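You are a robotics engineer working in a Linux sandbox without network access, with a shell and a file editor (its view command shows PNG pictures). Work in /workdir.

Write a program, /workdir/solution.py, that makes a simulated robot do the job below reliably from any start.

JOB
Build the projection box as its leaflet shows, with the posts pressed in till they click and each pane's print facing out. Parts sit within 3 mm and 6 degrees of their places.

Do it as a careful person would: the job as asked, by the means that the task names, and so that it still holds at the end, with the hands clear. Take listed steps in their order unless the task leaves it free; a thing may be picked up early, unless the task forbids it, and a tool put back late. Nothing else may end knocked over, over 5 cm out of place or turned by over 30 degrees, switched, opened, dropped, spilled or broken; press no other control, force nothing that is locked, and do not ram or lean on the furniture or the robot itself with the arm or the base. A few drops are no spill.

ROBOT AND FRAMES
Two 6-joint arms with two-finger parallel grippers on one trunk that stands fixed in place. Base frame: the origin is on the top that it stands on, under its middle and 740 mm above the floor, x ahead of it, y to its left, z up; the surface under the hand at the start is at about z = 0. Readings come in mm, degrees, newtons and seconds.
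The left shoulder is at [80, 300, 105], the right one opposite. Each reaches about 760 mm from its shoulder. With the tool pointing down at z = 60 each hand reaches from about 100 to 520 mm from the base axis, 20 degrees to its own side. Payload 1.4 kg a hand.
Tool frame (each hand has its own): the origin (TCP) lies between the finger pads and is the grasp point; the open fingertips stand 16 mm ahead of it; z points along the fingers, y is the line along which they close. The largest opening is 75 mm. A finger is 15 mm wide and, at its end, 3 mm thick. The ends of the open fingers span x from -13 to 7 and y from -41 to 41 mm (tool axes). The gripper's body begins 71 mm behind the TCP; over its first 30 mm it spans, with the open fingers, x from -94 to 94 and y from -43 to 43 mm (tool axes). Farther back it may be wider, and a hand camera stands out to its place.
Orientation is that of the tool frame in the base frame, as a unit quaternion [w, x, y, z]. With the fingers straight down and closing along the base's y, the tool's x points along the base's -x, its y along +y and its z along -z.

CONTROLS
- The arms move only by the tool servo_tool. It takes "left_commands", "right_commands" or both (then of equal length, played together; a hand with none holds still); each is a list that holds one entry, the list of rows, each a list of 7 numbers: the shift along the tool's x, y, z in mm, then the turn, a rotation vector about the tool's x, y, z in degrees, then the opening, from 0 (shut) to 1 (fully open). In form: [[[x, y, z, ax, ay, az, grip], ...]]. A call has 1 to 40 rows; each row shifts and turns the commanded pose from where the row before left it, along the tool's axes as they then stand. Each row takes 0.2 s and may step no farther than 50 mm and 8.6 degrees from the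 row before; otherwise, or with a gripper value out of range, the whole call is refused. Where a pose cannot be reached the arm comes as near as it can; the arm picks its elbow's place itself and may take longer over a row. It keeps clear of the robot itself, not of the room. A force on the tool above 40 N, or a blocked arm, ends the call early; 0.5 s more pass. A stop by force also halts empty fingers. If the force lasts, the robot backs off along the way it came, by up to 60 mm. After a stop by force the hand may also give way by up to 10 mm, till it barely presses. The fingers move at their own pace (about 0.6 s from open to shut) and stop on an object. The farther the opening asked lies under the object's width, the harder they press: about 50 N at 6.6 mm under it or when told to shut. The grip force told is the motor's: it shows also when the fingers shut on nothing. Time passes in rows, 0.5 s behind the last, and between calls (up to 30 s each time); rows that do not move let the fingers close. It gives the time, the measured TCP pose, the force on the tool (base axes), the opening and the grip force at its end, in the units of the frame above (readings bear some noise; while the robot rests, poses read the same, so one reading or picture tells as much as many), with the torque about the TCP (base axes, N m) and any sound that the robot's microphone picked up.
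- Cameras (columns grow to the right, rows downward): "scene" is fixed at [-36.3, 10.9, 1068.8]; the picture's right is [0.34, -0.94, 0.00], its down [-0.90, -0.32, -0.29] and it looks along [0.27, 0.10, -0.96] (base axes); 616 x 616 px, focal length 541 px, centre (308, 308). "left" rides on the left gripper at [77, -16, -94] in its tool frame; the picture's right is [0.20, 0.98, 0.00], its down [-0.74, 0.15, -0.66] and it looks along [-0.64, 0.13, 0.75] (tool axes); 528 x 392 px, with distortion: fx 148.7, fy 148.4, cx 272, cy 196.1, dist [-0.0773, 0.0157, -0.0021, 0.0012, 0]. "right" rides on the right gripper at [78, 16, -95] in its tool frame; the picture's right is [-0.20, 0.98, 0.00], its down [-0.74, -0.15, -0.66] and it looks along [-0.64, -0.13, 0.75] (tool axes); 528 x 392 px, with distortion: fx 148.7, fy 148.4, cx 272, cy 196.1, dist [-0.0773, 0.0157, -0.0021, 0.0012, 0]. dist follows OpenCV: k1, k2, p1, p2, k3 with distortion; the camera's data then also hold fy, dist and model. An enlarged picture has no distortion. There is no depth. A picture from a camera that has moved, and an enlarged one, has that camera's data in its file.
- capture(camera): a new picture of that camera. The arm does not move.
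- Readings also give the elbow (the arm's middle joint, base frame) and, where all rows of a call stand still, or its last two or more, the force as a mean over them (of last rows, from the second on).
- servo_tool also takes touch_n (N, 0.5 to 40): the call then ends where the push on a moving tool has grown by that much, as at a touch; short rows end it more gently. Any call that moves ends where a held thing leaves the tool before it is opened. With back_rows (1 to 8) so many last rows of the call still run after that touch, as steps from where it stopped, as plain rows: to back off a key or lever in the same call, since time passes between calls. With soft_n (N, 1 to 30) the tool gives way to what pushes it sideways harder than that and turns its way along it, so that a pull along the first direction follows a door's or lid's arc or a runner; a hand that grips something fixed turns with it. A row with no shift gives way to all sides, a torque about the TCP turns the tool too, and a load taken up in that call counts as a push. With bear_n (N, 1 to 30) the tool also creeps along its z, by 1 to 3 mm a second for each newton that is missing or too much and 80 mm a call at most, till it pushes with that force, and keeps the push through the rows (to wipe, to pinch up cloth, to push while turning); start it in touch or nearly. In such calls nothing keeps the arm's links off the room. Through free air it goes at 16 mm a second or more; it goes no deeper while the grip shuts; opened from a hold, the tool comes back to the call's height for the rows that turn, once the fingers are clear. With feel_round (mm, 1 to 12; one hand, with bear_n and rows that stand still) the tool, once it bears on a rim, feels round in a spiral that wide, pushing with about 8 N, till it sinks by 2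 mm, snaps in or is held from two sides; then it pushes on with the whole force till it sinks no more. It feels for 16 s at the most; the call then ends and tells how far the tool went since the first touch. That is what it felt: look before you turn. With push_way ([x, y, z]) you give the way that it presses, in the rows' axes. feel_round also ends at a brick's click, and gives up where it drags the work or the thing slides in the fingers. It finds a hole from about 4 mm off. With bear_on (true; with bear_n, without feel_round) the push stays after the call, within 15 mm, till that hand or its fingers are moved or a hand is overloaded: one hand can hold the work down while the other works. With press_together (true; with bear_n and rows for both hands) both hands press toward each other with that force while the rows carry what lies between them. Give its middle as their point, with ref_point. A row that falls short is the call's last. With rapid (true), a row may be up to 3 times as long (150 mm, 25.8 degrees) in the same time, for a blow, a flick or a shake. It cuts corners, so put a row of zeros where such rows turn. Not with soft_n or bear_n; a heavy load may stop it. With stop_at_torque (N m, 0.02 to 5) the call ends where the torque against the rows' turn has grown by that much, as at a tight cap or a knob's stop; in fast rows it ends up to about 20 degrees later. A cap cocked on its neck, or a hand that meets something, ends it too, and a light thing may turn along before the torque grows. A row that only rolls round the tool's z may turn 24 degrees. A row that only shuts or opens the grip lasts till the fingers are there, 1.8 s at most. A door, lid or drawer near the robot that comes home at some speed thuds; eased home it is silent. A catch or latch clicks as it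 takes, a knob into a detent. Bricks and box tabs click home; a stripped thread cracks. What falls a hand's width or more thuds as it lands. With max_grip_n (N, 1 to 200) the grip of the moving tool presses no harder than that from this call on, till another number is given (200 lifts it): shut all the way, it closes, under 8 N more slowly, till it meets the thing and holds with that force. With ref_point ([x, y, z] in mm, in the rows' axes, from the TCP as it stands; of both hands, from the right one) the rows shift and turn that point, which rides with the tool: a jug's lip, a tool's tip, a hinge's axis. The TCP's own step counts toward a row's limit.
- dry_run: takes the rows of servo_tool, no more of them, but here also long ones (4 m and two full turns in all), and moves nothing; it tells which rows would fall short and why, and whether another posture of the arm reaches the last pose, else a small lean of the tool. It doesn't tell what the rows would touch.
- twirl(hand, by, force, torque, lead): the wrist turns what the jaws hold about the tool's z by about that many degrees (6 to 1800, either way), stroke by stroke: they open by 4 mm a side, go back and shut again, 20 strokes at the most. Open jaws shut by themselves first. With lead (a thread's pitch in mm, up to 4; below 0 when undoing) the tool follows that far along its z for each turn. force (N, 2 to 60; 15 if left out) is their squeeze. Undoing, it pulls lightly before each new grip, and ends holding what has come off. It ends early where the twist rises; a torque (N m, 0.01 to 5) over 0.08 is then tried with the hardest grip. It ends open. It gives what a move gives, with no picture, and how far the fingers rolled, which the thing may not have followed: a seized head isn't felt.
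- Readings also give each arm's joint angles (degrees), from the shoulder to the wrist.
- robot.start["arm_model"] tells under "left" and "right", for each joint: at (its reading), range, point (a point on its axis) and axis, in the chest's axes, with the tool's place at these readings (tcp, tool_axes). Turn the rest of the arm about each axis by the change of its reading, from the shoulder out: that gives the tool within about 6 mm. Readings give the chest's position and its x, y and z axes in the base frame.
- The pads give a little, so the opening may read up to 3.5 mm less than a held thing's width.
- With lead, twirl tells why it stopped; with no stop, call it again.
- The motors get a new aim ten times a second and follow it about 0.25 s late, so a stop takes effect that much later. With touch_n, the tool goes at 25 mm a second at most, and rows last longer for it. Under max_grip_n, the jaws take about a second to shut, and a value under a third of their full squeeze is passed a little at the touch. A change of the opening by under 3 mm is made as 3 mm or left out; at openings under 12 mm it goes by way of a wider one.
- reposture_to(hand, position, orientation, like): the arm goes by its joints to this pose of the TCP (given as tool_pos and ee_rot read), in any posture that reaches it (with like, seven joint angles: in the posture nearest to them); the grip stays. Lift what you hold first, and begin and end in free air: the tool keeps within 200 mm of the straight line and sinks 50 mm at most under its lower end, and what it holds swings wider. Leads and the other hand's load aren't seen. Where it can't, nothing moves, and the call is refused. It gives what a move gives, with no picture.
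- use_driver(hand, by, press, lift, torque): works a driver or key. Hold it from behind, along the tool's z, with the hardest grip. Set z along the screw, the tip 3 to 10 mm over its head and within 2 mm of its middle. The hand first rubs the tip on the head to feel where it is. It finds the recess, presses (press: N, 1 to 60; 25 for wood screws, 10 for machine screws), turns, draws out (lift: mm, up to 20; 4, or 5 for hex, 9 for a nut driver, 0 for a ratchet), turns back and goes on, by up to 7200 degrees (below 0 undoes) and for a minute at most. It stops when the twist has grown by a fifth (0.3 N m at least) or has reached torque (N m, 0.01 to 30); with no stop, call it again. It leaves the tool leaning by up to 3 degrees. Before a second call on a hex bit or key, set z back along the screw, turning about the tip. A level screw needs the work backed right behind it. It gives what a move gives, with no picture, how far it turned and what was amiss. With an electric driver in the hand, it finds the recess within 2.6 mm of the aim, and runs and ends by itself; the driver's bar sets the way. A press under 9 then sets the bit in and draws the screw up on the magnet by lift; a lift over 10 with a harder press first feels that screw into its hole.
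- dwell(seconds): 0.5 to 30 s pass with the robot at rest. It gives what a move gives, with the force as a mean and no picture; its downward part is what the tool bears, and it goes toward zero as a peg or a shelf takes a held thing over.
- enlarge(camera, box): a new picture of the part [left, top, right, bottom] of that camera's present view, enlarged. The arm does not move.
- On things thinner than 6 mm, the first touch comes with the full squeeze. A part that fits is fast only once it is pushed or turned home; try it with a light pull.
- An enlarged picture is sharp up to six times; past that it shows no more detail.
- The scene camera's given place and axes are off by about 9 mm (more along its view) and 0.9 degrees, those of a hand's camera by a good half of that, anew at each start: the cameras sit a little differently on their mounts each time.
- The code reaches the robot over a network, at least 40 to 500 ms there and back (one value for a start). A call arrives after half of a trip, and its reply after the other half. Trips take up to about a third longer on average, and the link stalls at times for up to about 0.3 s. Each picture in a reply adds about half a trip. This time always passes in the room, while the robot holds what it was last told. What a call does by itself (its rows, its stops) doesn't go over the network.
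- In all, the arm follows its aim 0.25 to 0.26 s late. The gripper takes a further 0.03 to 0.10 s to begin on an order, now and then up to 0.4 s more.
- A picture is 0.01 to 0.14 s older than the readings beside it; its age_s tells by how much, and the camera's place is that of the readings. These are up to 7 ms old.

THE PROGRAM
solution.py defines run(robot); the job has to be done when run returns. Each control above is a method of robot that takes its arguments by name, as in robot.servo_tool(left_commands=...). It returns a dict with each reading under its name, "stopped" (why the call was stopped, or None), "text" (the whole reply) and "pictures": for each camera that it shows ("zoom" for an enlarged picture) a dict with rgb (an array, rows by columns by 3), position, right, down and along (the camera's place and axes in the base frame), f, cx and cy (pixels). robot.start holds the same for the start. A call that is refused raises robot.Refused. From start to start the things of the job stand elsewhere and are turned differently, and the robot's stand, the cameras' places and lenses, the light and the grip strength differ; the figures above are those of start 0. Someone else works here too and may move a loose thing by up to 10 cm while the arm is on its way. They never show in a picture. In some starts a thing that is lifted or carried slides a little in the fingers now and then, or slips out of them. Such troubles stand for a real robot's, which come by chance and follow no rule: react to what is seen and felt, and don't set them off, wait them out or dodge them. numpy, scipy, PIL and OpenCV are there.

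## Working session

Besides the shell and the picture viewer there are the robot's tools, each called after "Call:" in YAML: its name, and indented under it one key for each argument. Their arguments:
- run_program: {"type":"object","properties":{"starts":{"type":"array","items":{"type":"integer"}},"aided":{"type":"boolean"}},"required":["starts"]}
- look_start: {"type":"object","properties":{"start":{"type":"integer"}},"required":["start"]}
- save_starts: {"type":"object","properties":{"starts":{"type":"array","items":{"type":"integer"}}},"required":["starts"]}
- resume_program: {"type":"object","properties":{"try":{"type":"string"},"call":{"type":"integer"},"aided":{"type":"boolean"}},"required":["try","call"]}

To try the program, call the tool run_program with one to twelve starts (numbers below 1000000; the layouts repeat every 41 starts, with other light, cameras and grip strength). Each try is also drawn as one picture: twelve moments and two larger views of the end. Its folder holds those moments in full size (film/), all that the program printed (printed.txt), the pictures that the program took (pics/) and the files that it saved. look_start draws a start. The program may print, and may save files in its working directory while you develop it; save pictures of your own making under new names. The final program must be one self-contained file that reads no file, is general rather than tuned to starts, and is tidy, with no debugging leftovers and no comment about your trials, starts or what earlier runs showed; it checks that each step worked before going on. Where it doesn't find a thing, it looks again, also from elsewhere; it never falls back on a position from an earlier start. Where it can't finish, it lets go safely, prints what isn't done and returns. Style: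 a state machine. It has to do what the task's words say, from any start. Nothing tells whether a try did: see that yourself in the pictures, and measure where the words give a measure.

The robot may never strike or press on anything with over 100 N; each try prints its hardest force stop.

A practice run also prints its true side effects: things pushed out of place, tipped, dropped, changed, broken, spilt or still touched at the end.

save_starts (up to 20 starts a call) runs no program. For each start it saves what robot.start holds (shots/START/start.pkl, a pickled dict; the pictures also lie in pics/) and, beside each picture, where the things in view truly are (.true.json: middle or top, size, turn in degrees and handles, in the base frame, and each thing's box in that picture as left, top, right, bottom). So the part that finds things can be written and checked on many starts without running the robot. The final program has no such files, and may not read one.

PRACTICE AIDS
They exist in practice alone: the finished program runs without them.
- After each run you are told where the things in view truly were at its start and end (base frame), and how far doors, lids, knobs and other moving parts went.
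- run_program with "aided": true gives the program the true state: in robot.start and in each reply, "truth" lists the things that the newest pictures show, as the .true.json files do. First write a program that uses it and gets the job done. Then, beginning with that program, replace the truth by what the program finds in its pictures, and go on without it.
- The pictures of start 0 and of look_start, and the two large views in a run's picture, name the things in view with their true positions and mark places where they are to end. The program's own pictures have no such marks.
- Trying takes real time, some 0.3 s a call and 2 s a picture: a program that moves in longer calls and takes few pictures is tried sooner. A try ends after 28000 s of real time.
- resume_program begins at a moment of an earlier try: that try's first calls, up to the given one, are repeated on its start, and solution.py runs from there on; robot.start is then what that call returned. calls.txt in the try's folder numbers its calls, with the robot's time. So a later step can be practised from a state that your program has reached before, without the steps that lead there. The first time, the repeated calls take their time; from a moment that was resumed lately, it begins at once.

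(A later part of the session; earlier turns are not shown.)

```bash
cd /workdir && wc -l src/*.py && cat src/m_job.py
```

```text
   185 src/a_geometry.py
   311 src/b_vision.py
   170 src/c_kinematics.py
   213 src/d_arm.py
   141 src/e_space.py
   260 src/f_shapes.py
   303 src/g_cell.py
   153 src/h_find.py
   155 src/h_plan.py
   175 src/i_hands.py
   207 src/j_mount.py
   247 src/m_job.py
  2520 total


# ----------------------------------------------------------------------------- the job

def leaflet_steps():
    """The seats in the leaflet's order; those of one step may be filled in any order."""
    ends = [(-59, 0, 0), (59, 0, 0)]
    return [[Seat("block", flat(0, 0, BASE_TOP, 0), 12, [(20, -12, 0), (20, 12, 0)])],
            [Seat("boss", flat(-16, 0, BASE_TOP + 22, 0), 18, [(0, 0, -18)])],
            [Seat("post", flat(POST_PLACE * x, POST_PLACE * y, BASE_TOP, 0), 12, [(0, 0, -12)], (10, 17, 24, 31), True) for x, y in CORNERS],
            [Seat("blue pane", flat(0, -POST_PLACE, BASE_TOP, 0), POST_HEIGHT, ends),
             Seat("green pane", flat(POST_PLACE, 0, BASE_TOP, 90), POST_HEIGHT, ends)],
            [Seat("top", flat(0, 0, BASE_TOP + POST_HEIGHT, 0), 12, [(POST_PLACE * x, POST_PLACE * y, 0) for x, y in CORNERS])]]


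class Job:
    """The state machine. Each state is a method that returns the next state's name."""

    SETBACKS, VISITS = 10, 150

    def __init__(self, robot):
        self.cell, self.steps = Cell(robot), leaflet_steps()
        self.seat = self.plan = self.mounting = self.trouble = self.attempt = None
        self.calibrated, self.setbacks, self.visits = False, 0, 0

    def step(self, state):
        """Runs a state. Trouble leads to recovery, and too much of it with one part to giving up."""
        self.visits += 1
        try:
            following = getattr(self, state)()
        except Exception as trouble:
            print("Setback in the state '%s': %s" % (state, trouble))
            self.trouble, following = trouble, "recover"
            self.setbacks += 1
        if state in ("give_up", "finish"):
            return {"give_up": "finish", "finish": None}[state]
        return following if self.setbacks <= self.SETBACKS and self.visits <= self.VISITS else "give_up"

    @property
    def holder(self):
        return next((arm for arm in self.cell.arms if arm.load), None)

    def open_seats(self):
        return [[seat for seat in step if seat.thing is None] for step in self.steps]

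    def parts_for(self, seat):
        return [thing for thing in self.cell.things if thing.name == seat.name and thing.seat is None]

    def hardness(self, seat, filled):
        """The cost of getting at a seat once some other seats are filled."""
        planner = Planner(self.cell, self.parts_for(seat)[0], 1.0)
        for other in set(filled) - {seat}:
            planner.boxes += self.parts_for(other)[0].shape.solid.at(self.cell.calibration.base() @ other.T)
        return min(planner.seat_costs(arm, seat, planner.shape.grasps)[0].min() for arm in self.cell.arms)

    def make_plan(self, things):
        for daring in (0.0, 1.0, 2.0):
            plan = None
            for thing in things:
                plan = Planner(self.cell, thing, daring).plan(self.seat, plan.cost if plan else np.inf) or plan
            if plan:
                return plan
        raise Trouble("no way to bring the " + self.seat.name + " to its place")

    # ------------------------------------------------------------------------- getting to know the place

    def start(self):
        look_for(self.cell, self.cell.scene, self.cell.missing(), CERTAIN)
        for arm in self.cell.arms:
            arm.glide(moved(arm.tool, (0, 0, 80), (0, -30, 0)), 20)
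            arm.swing(PARK[arm.side])
        look_for(self.cell, self.cell.scene, self.cell.missing())
        return "search"

    def search(self):
        cell = self.cell
        wanted = [thing for thing in cell.missing() if self.calibrated or thing is cell.base]
        search_for(cell, wanted)
        for thing in wanted:
            if thing.T is None and thing is not cell.leaflet:
                raise Trouble("the " + thing.name + " cannot be found")
        return "calibrate" if not self.calibrated else "carry" if self.holder else "choose"

    def calibrate(self):
        cell = self.cell
        for arm in cell.arms:
            sightings = calibrate(cell, arm)
            cell.park(arm)
            if sightings < 4:
                raise Lost(cell.base)
        if not tie_scene(cell):
            cell.lose(cell.base)
            cell.calibration.forget()
            raise Lost(cell.base)
        self.calibrated = True
        return "search"

    # ------------------------------------------------------------------------- bringing a part

    def choose(self):
        """Of the seats that are next, those that are easy to get at with the others filled are left for later."""
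        seats = next(filter(None, self.open_seats()), None)
        if seats is None:
            return "finish"
        while len(seats) > 1:
            seats.remove(min(seats, key=lambda seat: self.hardness(seat, seats)))
        self.seat = seats[0]
        try:
            self.plan = self.make_plan(self.parts_for(self.seat))
        except Trouble:
            return "survey"
        return "locate"

    def survey(self):
        """A part that seems hard to get at may have been misjudged from afar."""
        cell, things = self.cell, self.parts_for(self.seat)
        thing = things[self.setbacks % len(things)]
        arm = cell.arms[bool(thing.T[1, 3] < 0)]
        cell.park(cell.other(arm))
        locate(cell, arm, thing)
        self.plan = self.make_plan(things)
        return "locate"

    def locate(self):
        """Measures the part from a posture like the one that will take it."""
        cell, thing, (arm, k) = self.cell, self.plan.thing, self.plan.holds[0]
        cell.park(cell.other(arm))
        self.attempt = thing, arm, k
        locate(cell, arm, thing, stand_off(arm, thing.shape, thing.T, k))
        self.plan = self.make_plan([thing])
        return "pick"

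    def pick(self):
        cell, thing, (arm, k) = self.cell, self.plan.thing, self.plan.holds[0]
        cell.park(cell.other(arm))
        self.attempt = thing, arm, k
        if abs(approach(cell, arm, thing, k, self.plan.spare)).max() > 14:
            self.plan = self.make_plan([thing])
            return "pick"
        grip(arm, thing, k)
        return "carry" if lift(cell, arm) else "locate"

    def carry(self):
        try:
            self.plan = self.make_plan([self.plan.thing])
        except Trouble:
            put_down(self.cell, self.holder)
            raise
        return "pass_on" if self.plan.meetings else "present"

    def pass_on(self):
        self.attempt = self.plan.thing, *self.plan.holds[1]
        hand_over(self.cell, self.holder, self.plan.holds[1][1], self.plan.meetings[0])
        return "carry"

    # ------------------------------------------------------------------------- mounting it

    def present(self):
        self.attempt = self.plan.thing, *self.plan.holds[0]
        self.mounting = Mounting(self.cell, self.holder, self.seat, self.plan.turn)
        if not self.mounting.arrive():
            return "carry"
        self.mounting.call_helper()
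        self.mounting.hover()
        return "align"

    def align(self):
        mounting = self.mounting
        for n in range(6):
            mounting.gauge(2.0 if mounting.misses and not n else 1.0)
            confirmed = mounting.lined_up(1.5) and (n > 0 or mounting.misses > 0)
            if not mounting.align(0.5 if confirmed else 0.8):
                mounting.hover()
            elif confirmed:
                return "insert"
        raise Trouble("the " + mounting.thing.name + " cannot be lined up")

    def insert(self):
        if not (self.mounting.peck() or self.mounting.coax()):
            return "back_off"
        self.mounting.lower()
        return "press"

    def press(self):
        return "release" if self.mounting.press() else "back_off"

    def back_off(self):
        self.mounting.back_off()
        if self.mounting.misses > 4 or self.mounting.jams > 1:
            raise Trouble("the " + self.mounting.thing.name + " does not go in")
        if self.mounting.misses == 2:
            self.mounting.call_helper()
        return "align"

    def release(self):
        mounting = self.mounting
        let_go(mounting.arm, mounting.thing.shape.rises[mounting.arm.grasp] * EZ)
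        if not (mounting.seat.clicks or mounting.inspect() or mounting.inspect()):
            raise Trouble("the " + mounting.thing.name + " does not sit in its place")
        mounting.thing.seat, mounting.seat.thing = mounting.seat.T @ mounting.turn, mounting.thing
        self.attempt, self.setbacks, self.visits = None, 0, 0
        return "choose"

    # ------------------------------------------------------------------------- trouble and the end

    def check_hands(self):
        """Finds out what the hands still hold, and takes them out of tight places."""
        cell = self.cell
        reply = cell.robot.dwell(seconds=1.5)
        for arm in cell.arms:
            arm.read(reply)
            if arm.load and arm.width < SHUT:
                cell.lose(arm.load)
            elif not arm.load and arm.opening == 0:
                arm.fingers(min(arm.width + RELEASE, OPENING))
        for arm in sorted(cell.arms, key=lambda a: a.load is not None):
            with contextlib.suppress(Trouble):
                withdraw(cell, arm)

    def recover(self):
        cell, trouble = self.cell, self.trouble
        if self.attempt:
            self.attempt[0].shun(*self.attempt[1:])
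            self.attempt = None
        self.check_hands()
        if self.holder:
            cell.in_hand(self.holder)
        if isinstance(trouble, Lost) and not any(arm.load is trouble.thing for arm in cell.arms):
            cell.lose(trouble.thing)
        return "search"

    def give_up(self):
        self.check_hands()
        if self.holder:
            put_down(self.cell, self.holder)

    def finish(self):
        undone = [seat.name for step in self.open_seats() for seat in step]
        print("Not mounted: " + ", ".join(undone) + "." if undone else "The projection box is built.")
        for arm in self.cell.arms:
            self.cell.park(arm)


def run(robot):
    job, state = Job(robot), "start"
    while state:
        state = job.step(state)
```

```bash
cd /workdir && cat src/i_hands.py
```

```text
# ----------------------------------------------------------------------------- taking and passing parts

def calibrate(cell, arm, count=6):
    """Looks at the base from the postures about which the arm's model is least sure."""
    calibration, done = cell.calibration, 0
    for _ in range(2 * count):
        middle = apply(calibration.base(), BASE_TOP * EZ)
        q, C = cell.postures(arm, middle, 280, 12000)
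        eye = C[:, :3, 3] - middle
        q = q[(eye[:, 2] > 0.55 * norm(eye)) & (norm(eye) > 190) & (norm(eye) < 400)][:200]
        gaps = cell.space(arm).clearance(q)
        q = q[gaps > max(min(45 if done else 70, gaps.max(initial=0) - 8), 28)][:16]
        if not len(q):
            continue
        gains = [np.linalg.slogdet(calibration.doubt(arm.side, v))[1] * (done > 0) - norm((v - arm.q) * Router.WEIGHTS) / 500 for v in q]
        try:
            cell.travel(arm, q[np.argmax(gains)])
            X = inv(arm.camera) @ calibration.base()
            found = cell.base_in(arm, [arm.shoot(apply(X, cell.base.shape.corners), 10 if done else 28)], 1.0 if done else 4.0)
        except Trouble:
            continue
        if found.share > 0.65:
            calibration.learn(arm.side, arm.q, arm.push, found)
            done += 1
        if done == count:
            break
    return done


def stand_off(arm, shape, T, k):
    return arm.readings(T @ shape.grasps[k] @ backed(shape.ways[k] + STAND_OFF))


def examine(cell, arm, thing):
    """Measures a loose part from where a hand is and gives the score; a doubtful fit is set against all other ways to rest."""
    try:
        score = cell.sight(arm, thing, thing.T, cell.doubt(arm, thing)).score
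    except Lost:
        score = 0.0
    found = spot(cell, arm, arm.shoot(), thing) if score < CERTAIN else None
    if found and found.score > score + 0.06:
        score, thing.T, thing.cov = found.score, arm.camera @ found.X, found.error()
    if score and thing.shape.lettering is not None and not cell.read_print(arm, thing):
        score /= 2
    return score


def locate(cell, arm, thing, near=None):
    """Measures a loose part, if need be from several sides, and never against the background of its twins."""
    def dislike(rays):
        return 6 * np.maximum(0.45 * norm(face) - abs(rays @ face), 0) + 6 * np.maximum(abs(rays[:, 2] + 0.77) - 0.08, 0) \
            + crowding(rays, cell.twins([thing]) - thing.T[:3, 3]) + staleness(rays, views)

    shape, views, results = thing.shape, [], []
    for enough in (CERTAIN - 0.02, SURE, 0.0):
        face, points = thing.T[:3, :3] @ shape.face, apply(thing.T, shape.corners + 0.2 * (shape.middle - shape.corners))
        cell.travel(arm, cell.viewpoint(arm, points, 230, dislike, [thing], near=near))
        views.append(unit(points.mean(0) - arm.camera[:3, 3]))
        results.append((examine(cell, arm, thing), thing.T, thing.cov))
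        score, thing.T, thing.cov = max(results, key=lambda result: result[0])
        if not score:
            raise Lost(thing)
        if score > enough:
            return
        thing.cov = shape.leeway(thing.T)


def approach(cell, arm, thing, k, spare=APPROACH):
    """Brings the open fingers up to a part and measures it from there; tells how far off it was."""
    shape, T, passed = thing.shape, cell.place_of(thing), cell.other(arm).load is thing
    cell.travel(arm, stand_off(arm, shape, T, k), min(shape.widths[k] + spare, OPENING), passed)
    cell.sight(arm, thing, T, cell.doubt(arm, thing) if passed else thing.cov + carry(spread(3.0, 1.0), pose(shape.middle)))
    return twist(inv(T @ shape.grasps[k]) @ thing.T @ shape.grasps[k])


def grip(arm, thing, k, passed=False):
    """Slides the fingers round a part that has just been measured, and shuts them. Held askew, a part would jam in its rack."""
    shape, opening = thing.shape, arm.opening
    goal = thing.T @ shape.grasps[k]
    arm.glide(goal @ backed(shape.ways[k]), 6, relax=False)
    arm.glide(goal @ backed(shape.ways[k] - 14), 5, relax=False)
    arm.settle(goal @ backed(shape.ways[k] - 14), 2.5)
    arm.glide(goal, 5, relax=False)
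    arm.settle(goal)
    G, thing.handled = inv(thing.T) @ arm.tool, True
    if shape.bearings[k]:
        arm.glide(goal @ backed(-4), 2, relax=False)
        arm.press(16 * EZ, shape.bearings[k])
        arm.opening = 0.0
        arm.drive([arm.aim] * 4)
        G[:3, 3] += (shape.grasps[k, :3, 3] - G[:3, 3]) @ G[:3, 2] * G[:3, 2]
    arm.fingers(0.0)
    if not max(shape.widths[k] - 4.5, SHUT) < arm.width < shape.widths[k] + (0.3 if shape.racked(thing.T) and not passed else 3):
        arm.fingers(opening)
        arm.glide(arm.tool @ backed(shape.ways[k]))
        raise Trouble("the fingers did not get the " + thing.name)
    # The pads square the part; only what lies in their plane stays as it was before they shut.
    slip = twist(inv(shape.grasps[k]) @ G) * (1, 0, 1, 0, 1, 0)
    arm.load, arm.grasp, arm.hold = thing, k, inv(shape.grasps[k] @ step(slip))


def lift(cell, arm):
    """Lifts the part that has been gripped. If it slides toward the fingertips, it is set back; tells whether it is still held."""
    thing, taken, hold, width = arm.load, arm.tool, arm.hold, arm.width
    arm.glide(raised(taken, thing.lift), 5)
    cell.in_hand(arm)
    slide = twist(arm.hold @ inv(hold)) * (1, 0, 1, 0, 1, 0)
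    if norm(slide[:3]) < 7 and abs(slide[4]) < 15 and arm.width > width - 1.5:
        return True
    goal = taken @ inv(step(slide))
    for aside in (0, 1.5, -1.5):
        arm.glide(goal @ pose(aside * EY - 2 * goal[2, :3]), 3)
        if arm.tool[2, 3] < goal[2, 3] + 4:
            let_go(arm, -thing.shape.ways[arm.grasp] * arm.tool[:3, 2])
            return False
        arm.glide(raised(goal, thing.lift), 5)
    cell.in_hand(arm)
    return True


def let_go(arm, shift):
    """Opens the fingers and takes them off the part by a shift."""
    thing, k = arm.load, arm.grasp
    thing.T, arm.load = arm.tool @ arm.hold, None
    arm.fingers(min(thing.shape.widths[k] + RELEASE, OPENING))
    arm.glide(moved(arm.tool, shift), 5)


def hand_over(cell, giver, k, T):
    """The other hand takes the part, which is held out to it at T, by grasp k."""
    thing, taker = giver.load, cell.other(giver)
    cell.travel(giver, giver.readings(T @ inv(giver.hold)))
    thing.cov = cell.in_hand(giver) + spread(2, 1)
    approach(cell, taker, thing, k)
    grip(taker, thing, k, True)
    let_go(giver, -50 * giver.tool[:3, 2])
    cell.in_hand(taker)


def withdraw(cell, arm):
    """Takes a hand that is close to something straight out: an empty one back along its fingers, a loaded one upward."""
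    space = cell.space(arm)
    if space.clearance(arm.q) > 8:
        return
    ways = np.arange(10, 141, 10.0)[:, None]
    back = -arm.tool[:3, 2]
    directions = [EZ, unit(2 * EZ + back), back] if arm.load else [back, unit(EZ + back), EZ]
    options = []
    for n, direction in enumerate(directions):
        q = arm.readings(moved(arm.tool, ways * direction))
        gaps = np.where(np.minimum.accumulate(room(q)) > 1, space.clearance(q), -999)
        worth = np.minimum(gaps, 15) + 2 * np.minimum.accumulate(gaps) - 0.02 * ways[:, 0] - 4 * n
        options.append((worth.max(), ways[worth.argmax()] * direction))
    worth, shift = max(options, key=lambda option: option[0])
    if worth > -500:
        arm.glide(moved(arm.tool, shift), 5)


def put_down(cell, arm):
    """Lays the held part on a free spot of the worktop, as low as it can lie."""
    thing, rests = arm.load, np.concatenate(arm.load.shape.rests)
    T = moved(rests[RANDOM.integers(len(rests), size=3000)], RANDOM.uniform((220, -350, 0), (450, 350, 0), (3000, 3)))
    q = arm.readings(np.stack([T, raised(T, LIFT)], 1) @ inv(arm.hold))
    T, q = T[room(q).min(1) > 5], q[room(q).min(1) > 5]
    space = cell.space(arm, OPENING, alone=True)
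    space.floor = -15.0
    costs = tightness(space.clearance(q).min(1), 6, 8) + apply(T, thing.shape.middle[None])[:, 0, 2] / 15 + abs(T[:, 1, 3]) / 300
    if not np.isfinite(costs).any():
        raise Trouble("no place to put the " + thing.name + " down")
    cell.travel(arm, q[costs.argmin(), 1])
    arm.glide(raised(T[costs.argmin()], -4) @ inv(arm.hold), 3)
    let_go(arm, -thing.shape.ways[arm.grasp] * arm.tool[:3, 2])
    thing.cov, thing.lift = carry(spread(6, 6), pose(thing.shape.middle)), LIFT
```

```bash
cd /workdir && cat src/j_mount.py
```

```text
# ----------------------------------------------------------------------------- putting a part into its seat

HOVER, PECK = 6.0, 5.0
NUDGE_DOUBT = np.array([0.2, 0.25, 0.3, 0.14, 0.11, 0.13])


class Mounting:
    """One arm brings its part into a seat, guided by its own camera and by the other arm's."""

    def __init__(self, cell, arm, seat, turn):
        self.cell, self.arm, self.seat, self.turn, self.thing = cell, arm, seat, turn, arm.load
        self.helper, self.views, self.blind = None, [], False
        self.misses, self.jams, self.aside = 0, 0, np.zeros(3)
        # How the part sits in the hand, with the errors of the arm's model at this place taken into it.
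        self.hold = arm.hold

    def place(self, q=None):
        """The part's pose in the base's frame, now or in other postures."""
        calibration, arm = self.cell.calibration, self.arm
        return inv(calibration.base()) @ calibration.tool(arm.side, arm.q if q is None else q, arm.push) @ self.hold

    def goal(self, height):
        """The tool's pose with the part at this height over its seat."""
        return self.cell.calibration.base() @ raised(self.seat.T, height) @ self.turn @ inv(self.hold)

    def gaps(self, Z):
        """How far the points that go in first are from their final places."""
        return apply(Z @ inv(self.turn), self.seat.entries) - apply(self.seat.T, self.seat.entries)

    @property
    def heights(self):
        return self.gaps(self.place())[:, 2]

    def arrive(self):
        """Brings the part over its seat; tells whether it still sits in the fingers as it did."""
        cell, arm, before = self.cell, self.arm, self.arm.hold
        q = arm.readings(np.array([self.goal(self.seat.depth + RISE + more) for more in (24, 12, 0)]))
        cell.travel(arm, np.r_[q[(room(q) > 3) & (cell.space(arm, alone=True).clearance(q) > 8)], q[-1:]][0])
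        pictures = cell.pictures_of(arm, self.thing, self.place(), self.seat, False)
        cell.in_hand(arm, pictures)
        self.hold = arm.hold
        try:
            self.hold = inv(arm.tool) @ self.find_base(arm, pictures) @ arm.tool @ arm.hold
        except Lost:
            self.blind = True
        return abs(twist(arm.hold @ inv(before))).max() < 5

    def find_base(self, arm, pictures):
        """Teaches the arm's model where the base shows; gives the error that is left of that model."""
        calibration, base = self.cell.calibration, self.cell.base_in(arm, pictures, 2.0)
        shift = twist(inv(calibration.base()) @ arm.camera @ base.X)
        if norm(shift[:2]) > 12 or abs(shift[5]) > 3:
            calibration.new_place(arm.camera @ base.X)
        calibration.learn(arm.side, arm.q, arm.push, base)
        return calibration.base() @ inv(arm.camera @ base.X)

    def call_helper(self):
        """The other arm looks on from the side, each time from another place; if it finds none, it keeps out of the way."""
        cell, seat, helper = self.cell, self.seat, self.cell.other(self.arm)
        B = cell.calibration.base()
        entries = apply(B @ raised(seat.T, seat.depth), seat.entries)
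        points = np.r_[entries + 3 * EZ, entries + 3 * EZ, apply(B @ raised(seat.T, seat.depth + HOVER), self.thing.shape.corners[::2])]
        own = unit((entries.mean(0) - self.arm.camera[:3, 3]) * (1, 1, 0))
        face = (B @ seat.T)[:3, :3] @ self.thing.shape.face

        def dislike(rays):
            slope = np.arcsin(-rays[:, 2]) / DEG
            return 1.5 * (unit(rays * (1, 1, 0)) @ own) ** 2 + np.maximum(abs(slope - 33) - 10, 0) / 12 \
                + 6 * np.maximum(0.45 * norm(face) - abs(rays @ face), 0) + staleness(rays, self.views)

        postures = [self.arm.readings(self.goal(h)) for h in (0, seat.depth / 2)]
        postures += [pressing(self.arm.side, postures[0], self.tip(), force) for force in seat.forces[1::2]]
        swept = np.nan_to_num(np.concatenate([cell.spheres(self.arm, q) for q in postures]))
        for _ in range(2):
            try:
                view = cell.viewpoint(helper, points, 200, dislike, [self.thing], swept)
            except Trouble:
                break
            self.views.append(unit(points.mean(0) - (cell.calibration.tool(helper.side, view) @ helper.mount)[:3, 3]))
            if cell.go(helper, view, None, EFFORTS):
                self.helper = helper
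                break
        if self.helper is None and (self.blind or not cell.go(helper, cell.nook(helper, swept), None, EFFORTS)):
            raise Trouble("no place to look from")
        if self.blind:
            self.find_base(helper, cell.pictures_of(helper, self.thing, self.place(), seat, False))
            self.gauge(2.0)

    def measure(self, Z, cov):
        """The part's pose in the base's frame as the cameras see it; it is expected at Z."""
        results, eyes = [], [eye for eye in (self.arm, self.helper)[self.blind:] if eye]
        for eye in eyes:
            try:
                results.append(self.cell.over_base(eye, self.thing, Z, cov, self.seat))
            except Lost:
                if eye is eyes[-1] and not results:
                    raise
        return fuse(*results[0], *results[1])[0] if len(results) == 2 else results[0][0]

    def gauge(self, looseness=1.0):
        cov = carry(IN_HAND * looseness ** 2 + spread(1.2, 0.3), inv(self.hold))
        self.hold = inv(self.arm.tool) @ self.cell.calibration.base() @ self.measure(self.place(), cov)

    def hover(self):
        """Goes to the place over the seat from which the shoulder alone brings the part down on it."""
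        arm, depth = self.arm, self.seat.depth
        height = HOVER + (10 if self.heights.mean() > depth + HOVER + 10 else 4)
        q = arm.readings(self.goal(depth))
        q = q - np.eye(6)[1] * HOVER / sinking(arm.side, q, self.tip())[1]
        arm.glide(raised(self.cell.calibration.tool(arm.side, q), height - HOVER), 3)
        arm.anchor()

    def landing(self, q):
        """Where the entry points would come down if the shoulder alone turned, how the part would be turned, and its height now."""
        Z = self.place(np.stack([q, q + np.eye(6)[1]], -2))
        gaps = self.gaps(Z)
        fall = gaps[..., 1, :, :] - gaps[..., 0, :, :]
        height = gaps[..., 0, :, 2].mean(-1) - self.seat.depth
        way = (height + 0.6) / -fall[..., 2].mean(-1)
        down = gaps[..., 0, :, :] + way[..., None, None] * fall - self.aside
        turns = rotvec((Z @ inv(self.seat.T @ self.turn)).reshape(-1, 4, 4)[:, :3, :3]).reshape(Z.shape[:-2] + (3,))
        return down[..., :2], turns[..., 0, :] + way[..., None] * (turns[..., 1, :] - turns[..., 0, :]), height

    def errors(self, q):
        down, turn, height = self.landing(q)
        return np.column_stack([down.reshape(len(q), -1) / len(self.seat.entries) ** 0.5,
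                                (0.25 if norm(turn[0]) < 1.8 else 0.6) * turn, 0.15 * (height - HOVER)])

    def lined_up(self, tolerance):
        down, turn, height = self.landing(self.arm.q)
        return norm(down).max() < tolerance and norm(turn) < 1.6 + 1.5 * tolerance and 2 < height < HOVER + 4

    def align(self, tolerance):
        """Nudges the joints that serve best until the part would come down within the tolerance."""
        arm = self.arm
        for n in range(14):
            if self.lined_up(tolerance + 0.04 * max(n - 5, 0)):
                return True
            errors = self.errors(arm.q + np.r_[np.zeros((1, 6)), 0.1 * np.eye(6)])
            E, options = (errors[1:] - errors[0]).T / 0.1, []
            for used in itertools.product((0, 1), repeat=6):
                A = E * used
                change = -np.linalg.solve(A.T @ A + 0.08 * np.eye(6), A.T @ errors[0])
                doubt = NUDGE_DOUBT * used + 0.15 * abs(change)
                options.append((norm(errors[0] + E @ change) ** 2 + 0.5 * ((E * doubt) ** 2).sum() + 0.08 * change @ change, change))
            change = min(options[1:], key=lambda option: option[0])[1]
            arm.nudge(np.where(abs(change) > 0.01, change / max(abs(change).max() / 1.5, 1), 0))
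        return self.lined_up(tolerance + 0.4)

    def tip(self):
        return apply(self.hold @ inv(self.turn), self.seat.entries.mean(0))

    def entered(self):
        return self.heights.mean() < self.seat.depth - 2.8

    def swoop(self, height):
        """Takes the part to a height by the shoulder alone."""
        self.arm.lean((self.heights.mean() - height) / sinking(self.arm.side, self.arm.q, self.tip())[1])

    def peck(self):
        """Comes down on the seat; tells whether the part has found its way in."""
        self.swoop(self.seat.depth - PECK)
        return self.entered()

    def coax(self):
        self.arm.press(self.tip(), 3.0)
        return self.entered()

    def back_off(self):
        """Lifts the part off after a miss. Once misses repeat, the aim wanders round the measured place."""
        self.arm.relax()
        if self.entered():
            self.jams += 1
            self.hover()
        else:
            self.swoop(self.seat.depth + HOVER)
            self.arm.anchor()
        self.misses += 1
        self.aside = (self.misses > 1) * about(2, 137 * self.misses) @ EX

    def lower(self):
        self.arm.clicked = False
        self.arm.glide(self.goal(0.0), 4, relax=False)

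    def press(self):
        """Pushes the part home; tells whether it got there."""
        for force in self.seat.forces:
            try:
                self.arm.press(self.tip(), force)
            except Trouble:
                break
            if self.arm.clicked or (not self.seat.clicks and self.heights.mean() < 1.0):
                break
        self.arm.relax()
        return self.arm.clicked if self.seat.clicks else self.heights.mean() < 4.5

    def inspect(self):
        """Measures the part that has been let go; tells whether it sits in its seat."""
        goal = self.seat.T @ self.turn
        self.thing.cov = carry(spread(1.5, 1.5, 3, 2, 2, 2), pose(self.seat.entries.mean(0)))
        Z = self.measure(goal, self.thing.cov)
        self.thing.T, self.thing.lift = self.cell.calibration.base() @ Z, self.seat.depth + RISE
        error = twist(inv(goal @ pose(self.thing.shape.middle)) @ Z @ pose(self.thing.shape.middle))
        # Pins and grooves leave no play: a part that is not in them stands high, leans, or is far off.
        return error[2] < 3.2 and norm(error[:2]) < 6 and norm(error[3:6 - self.thing.shape.round]) < 5
```

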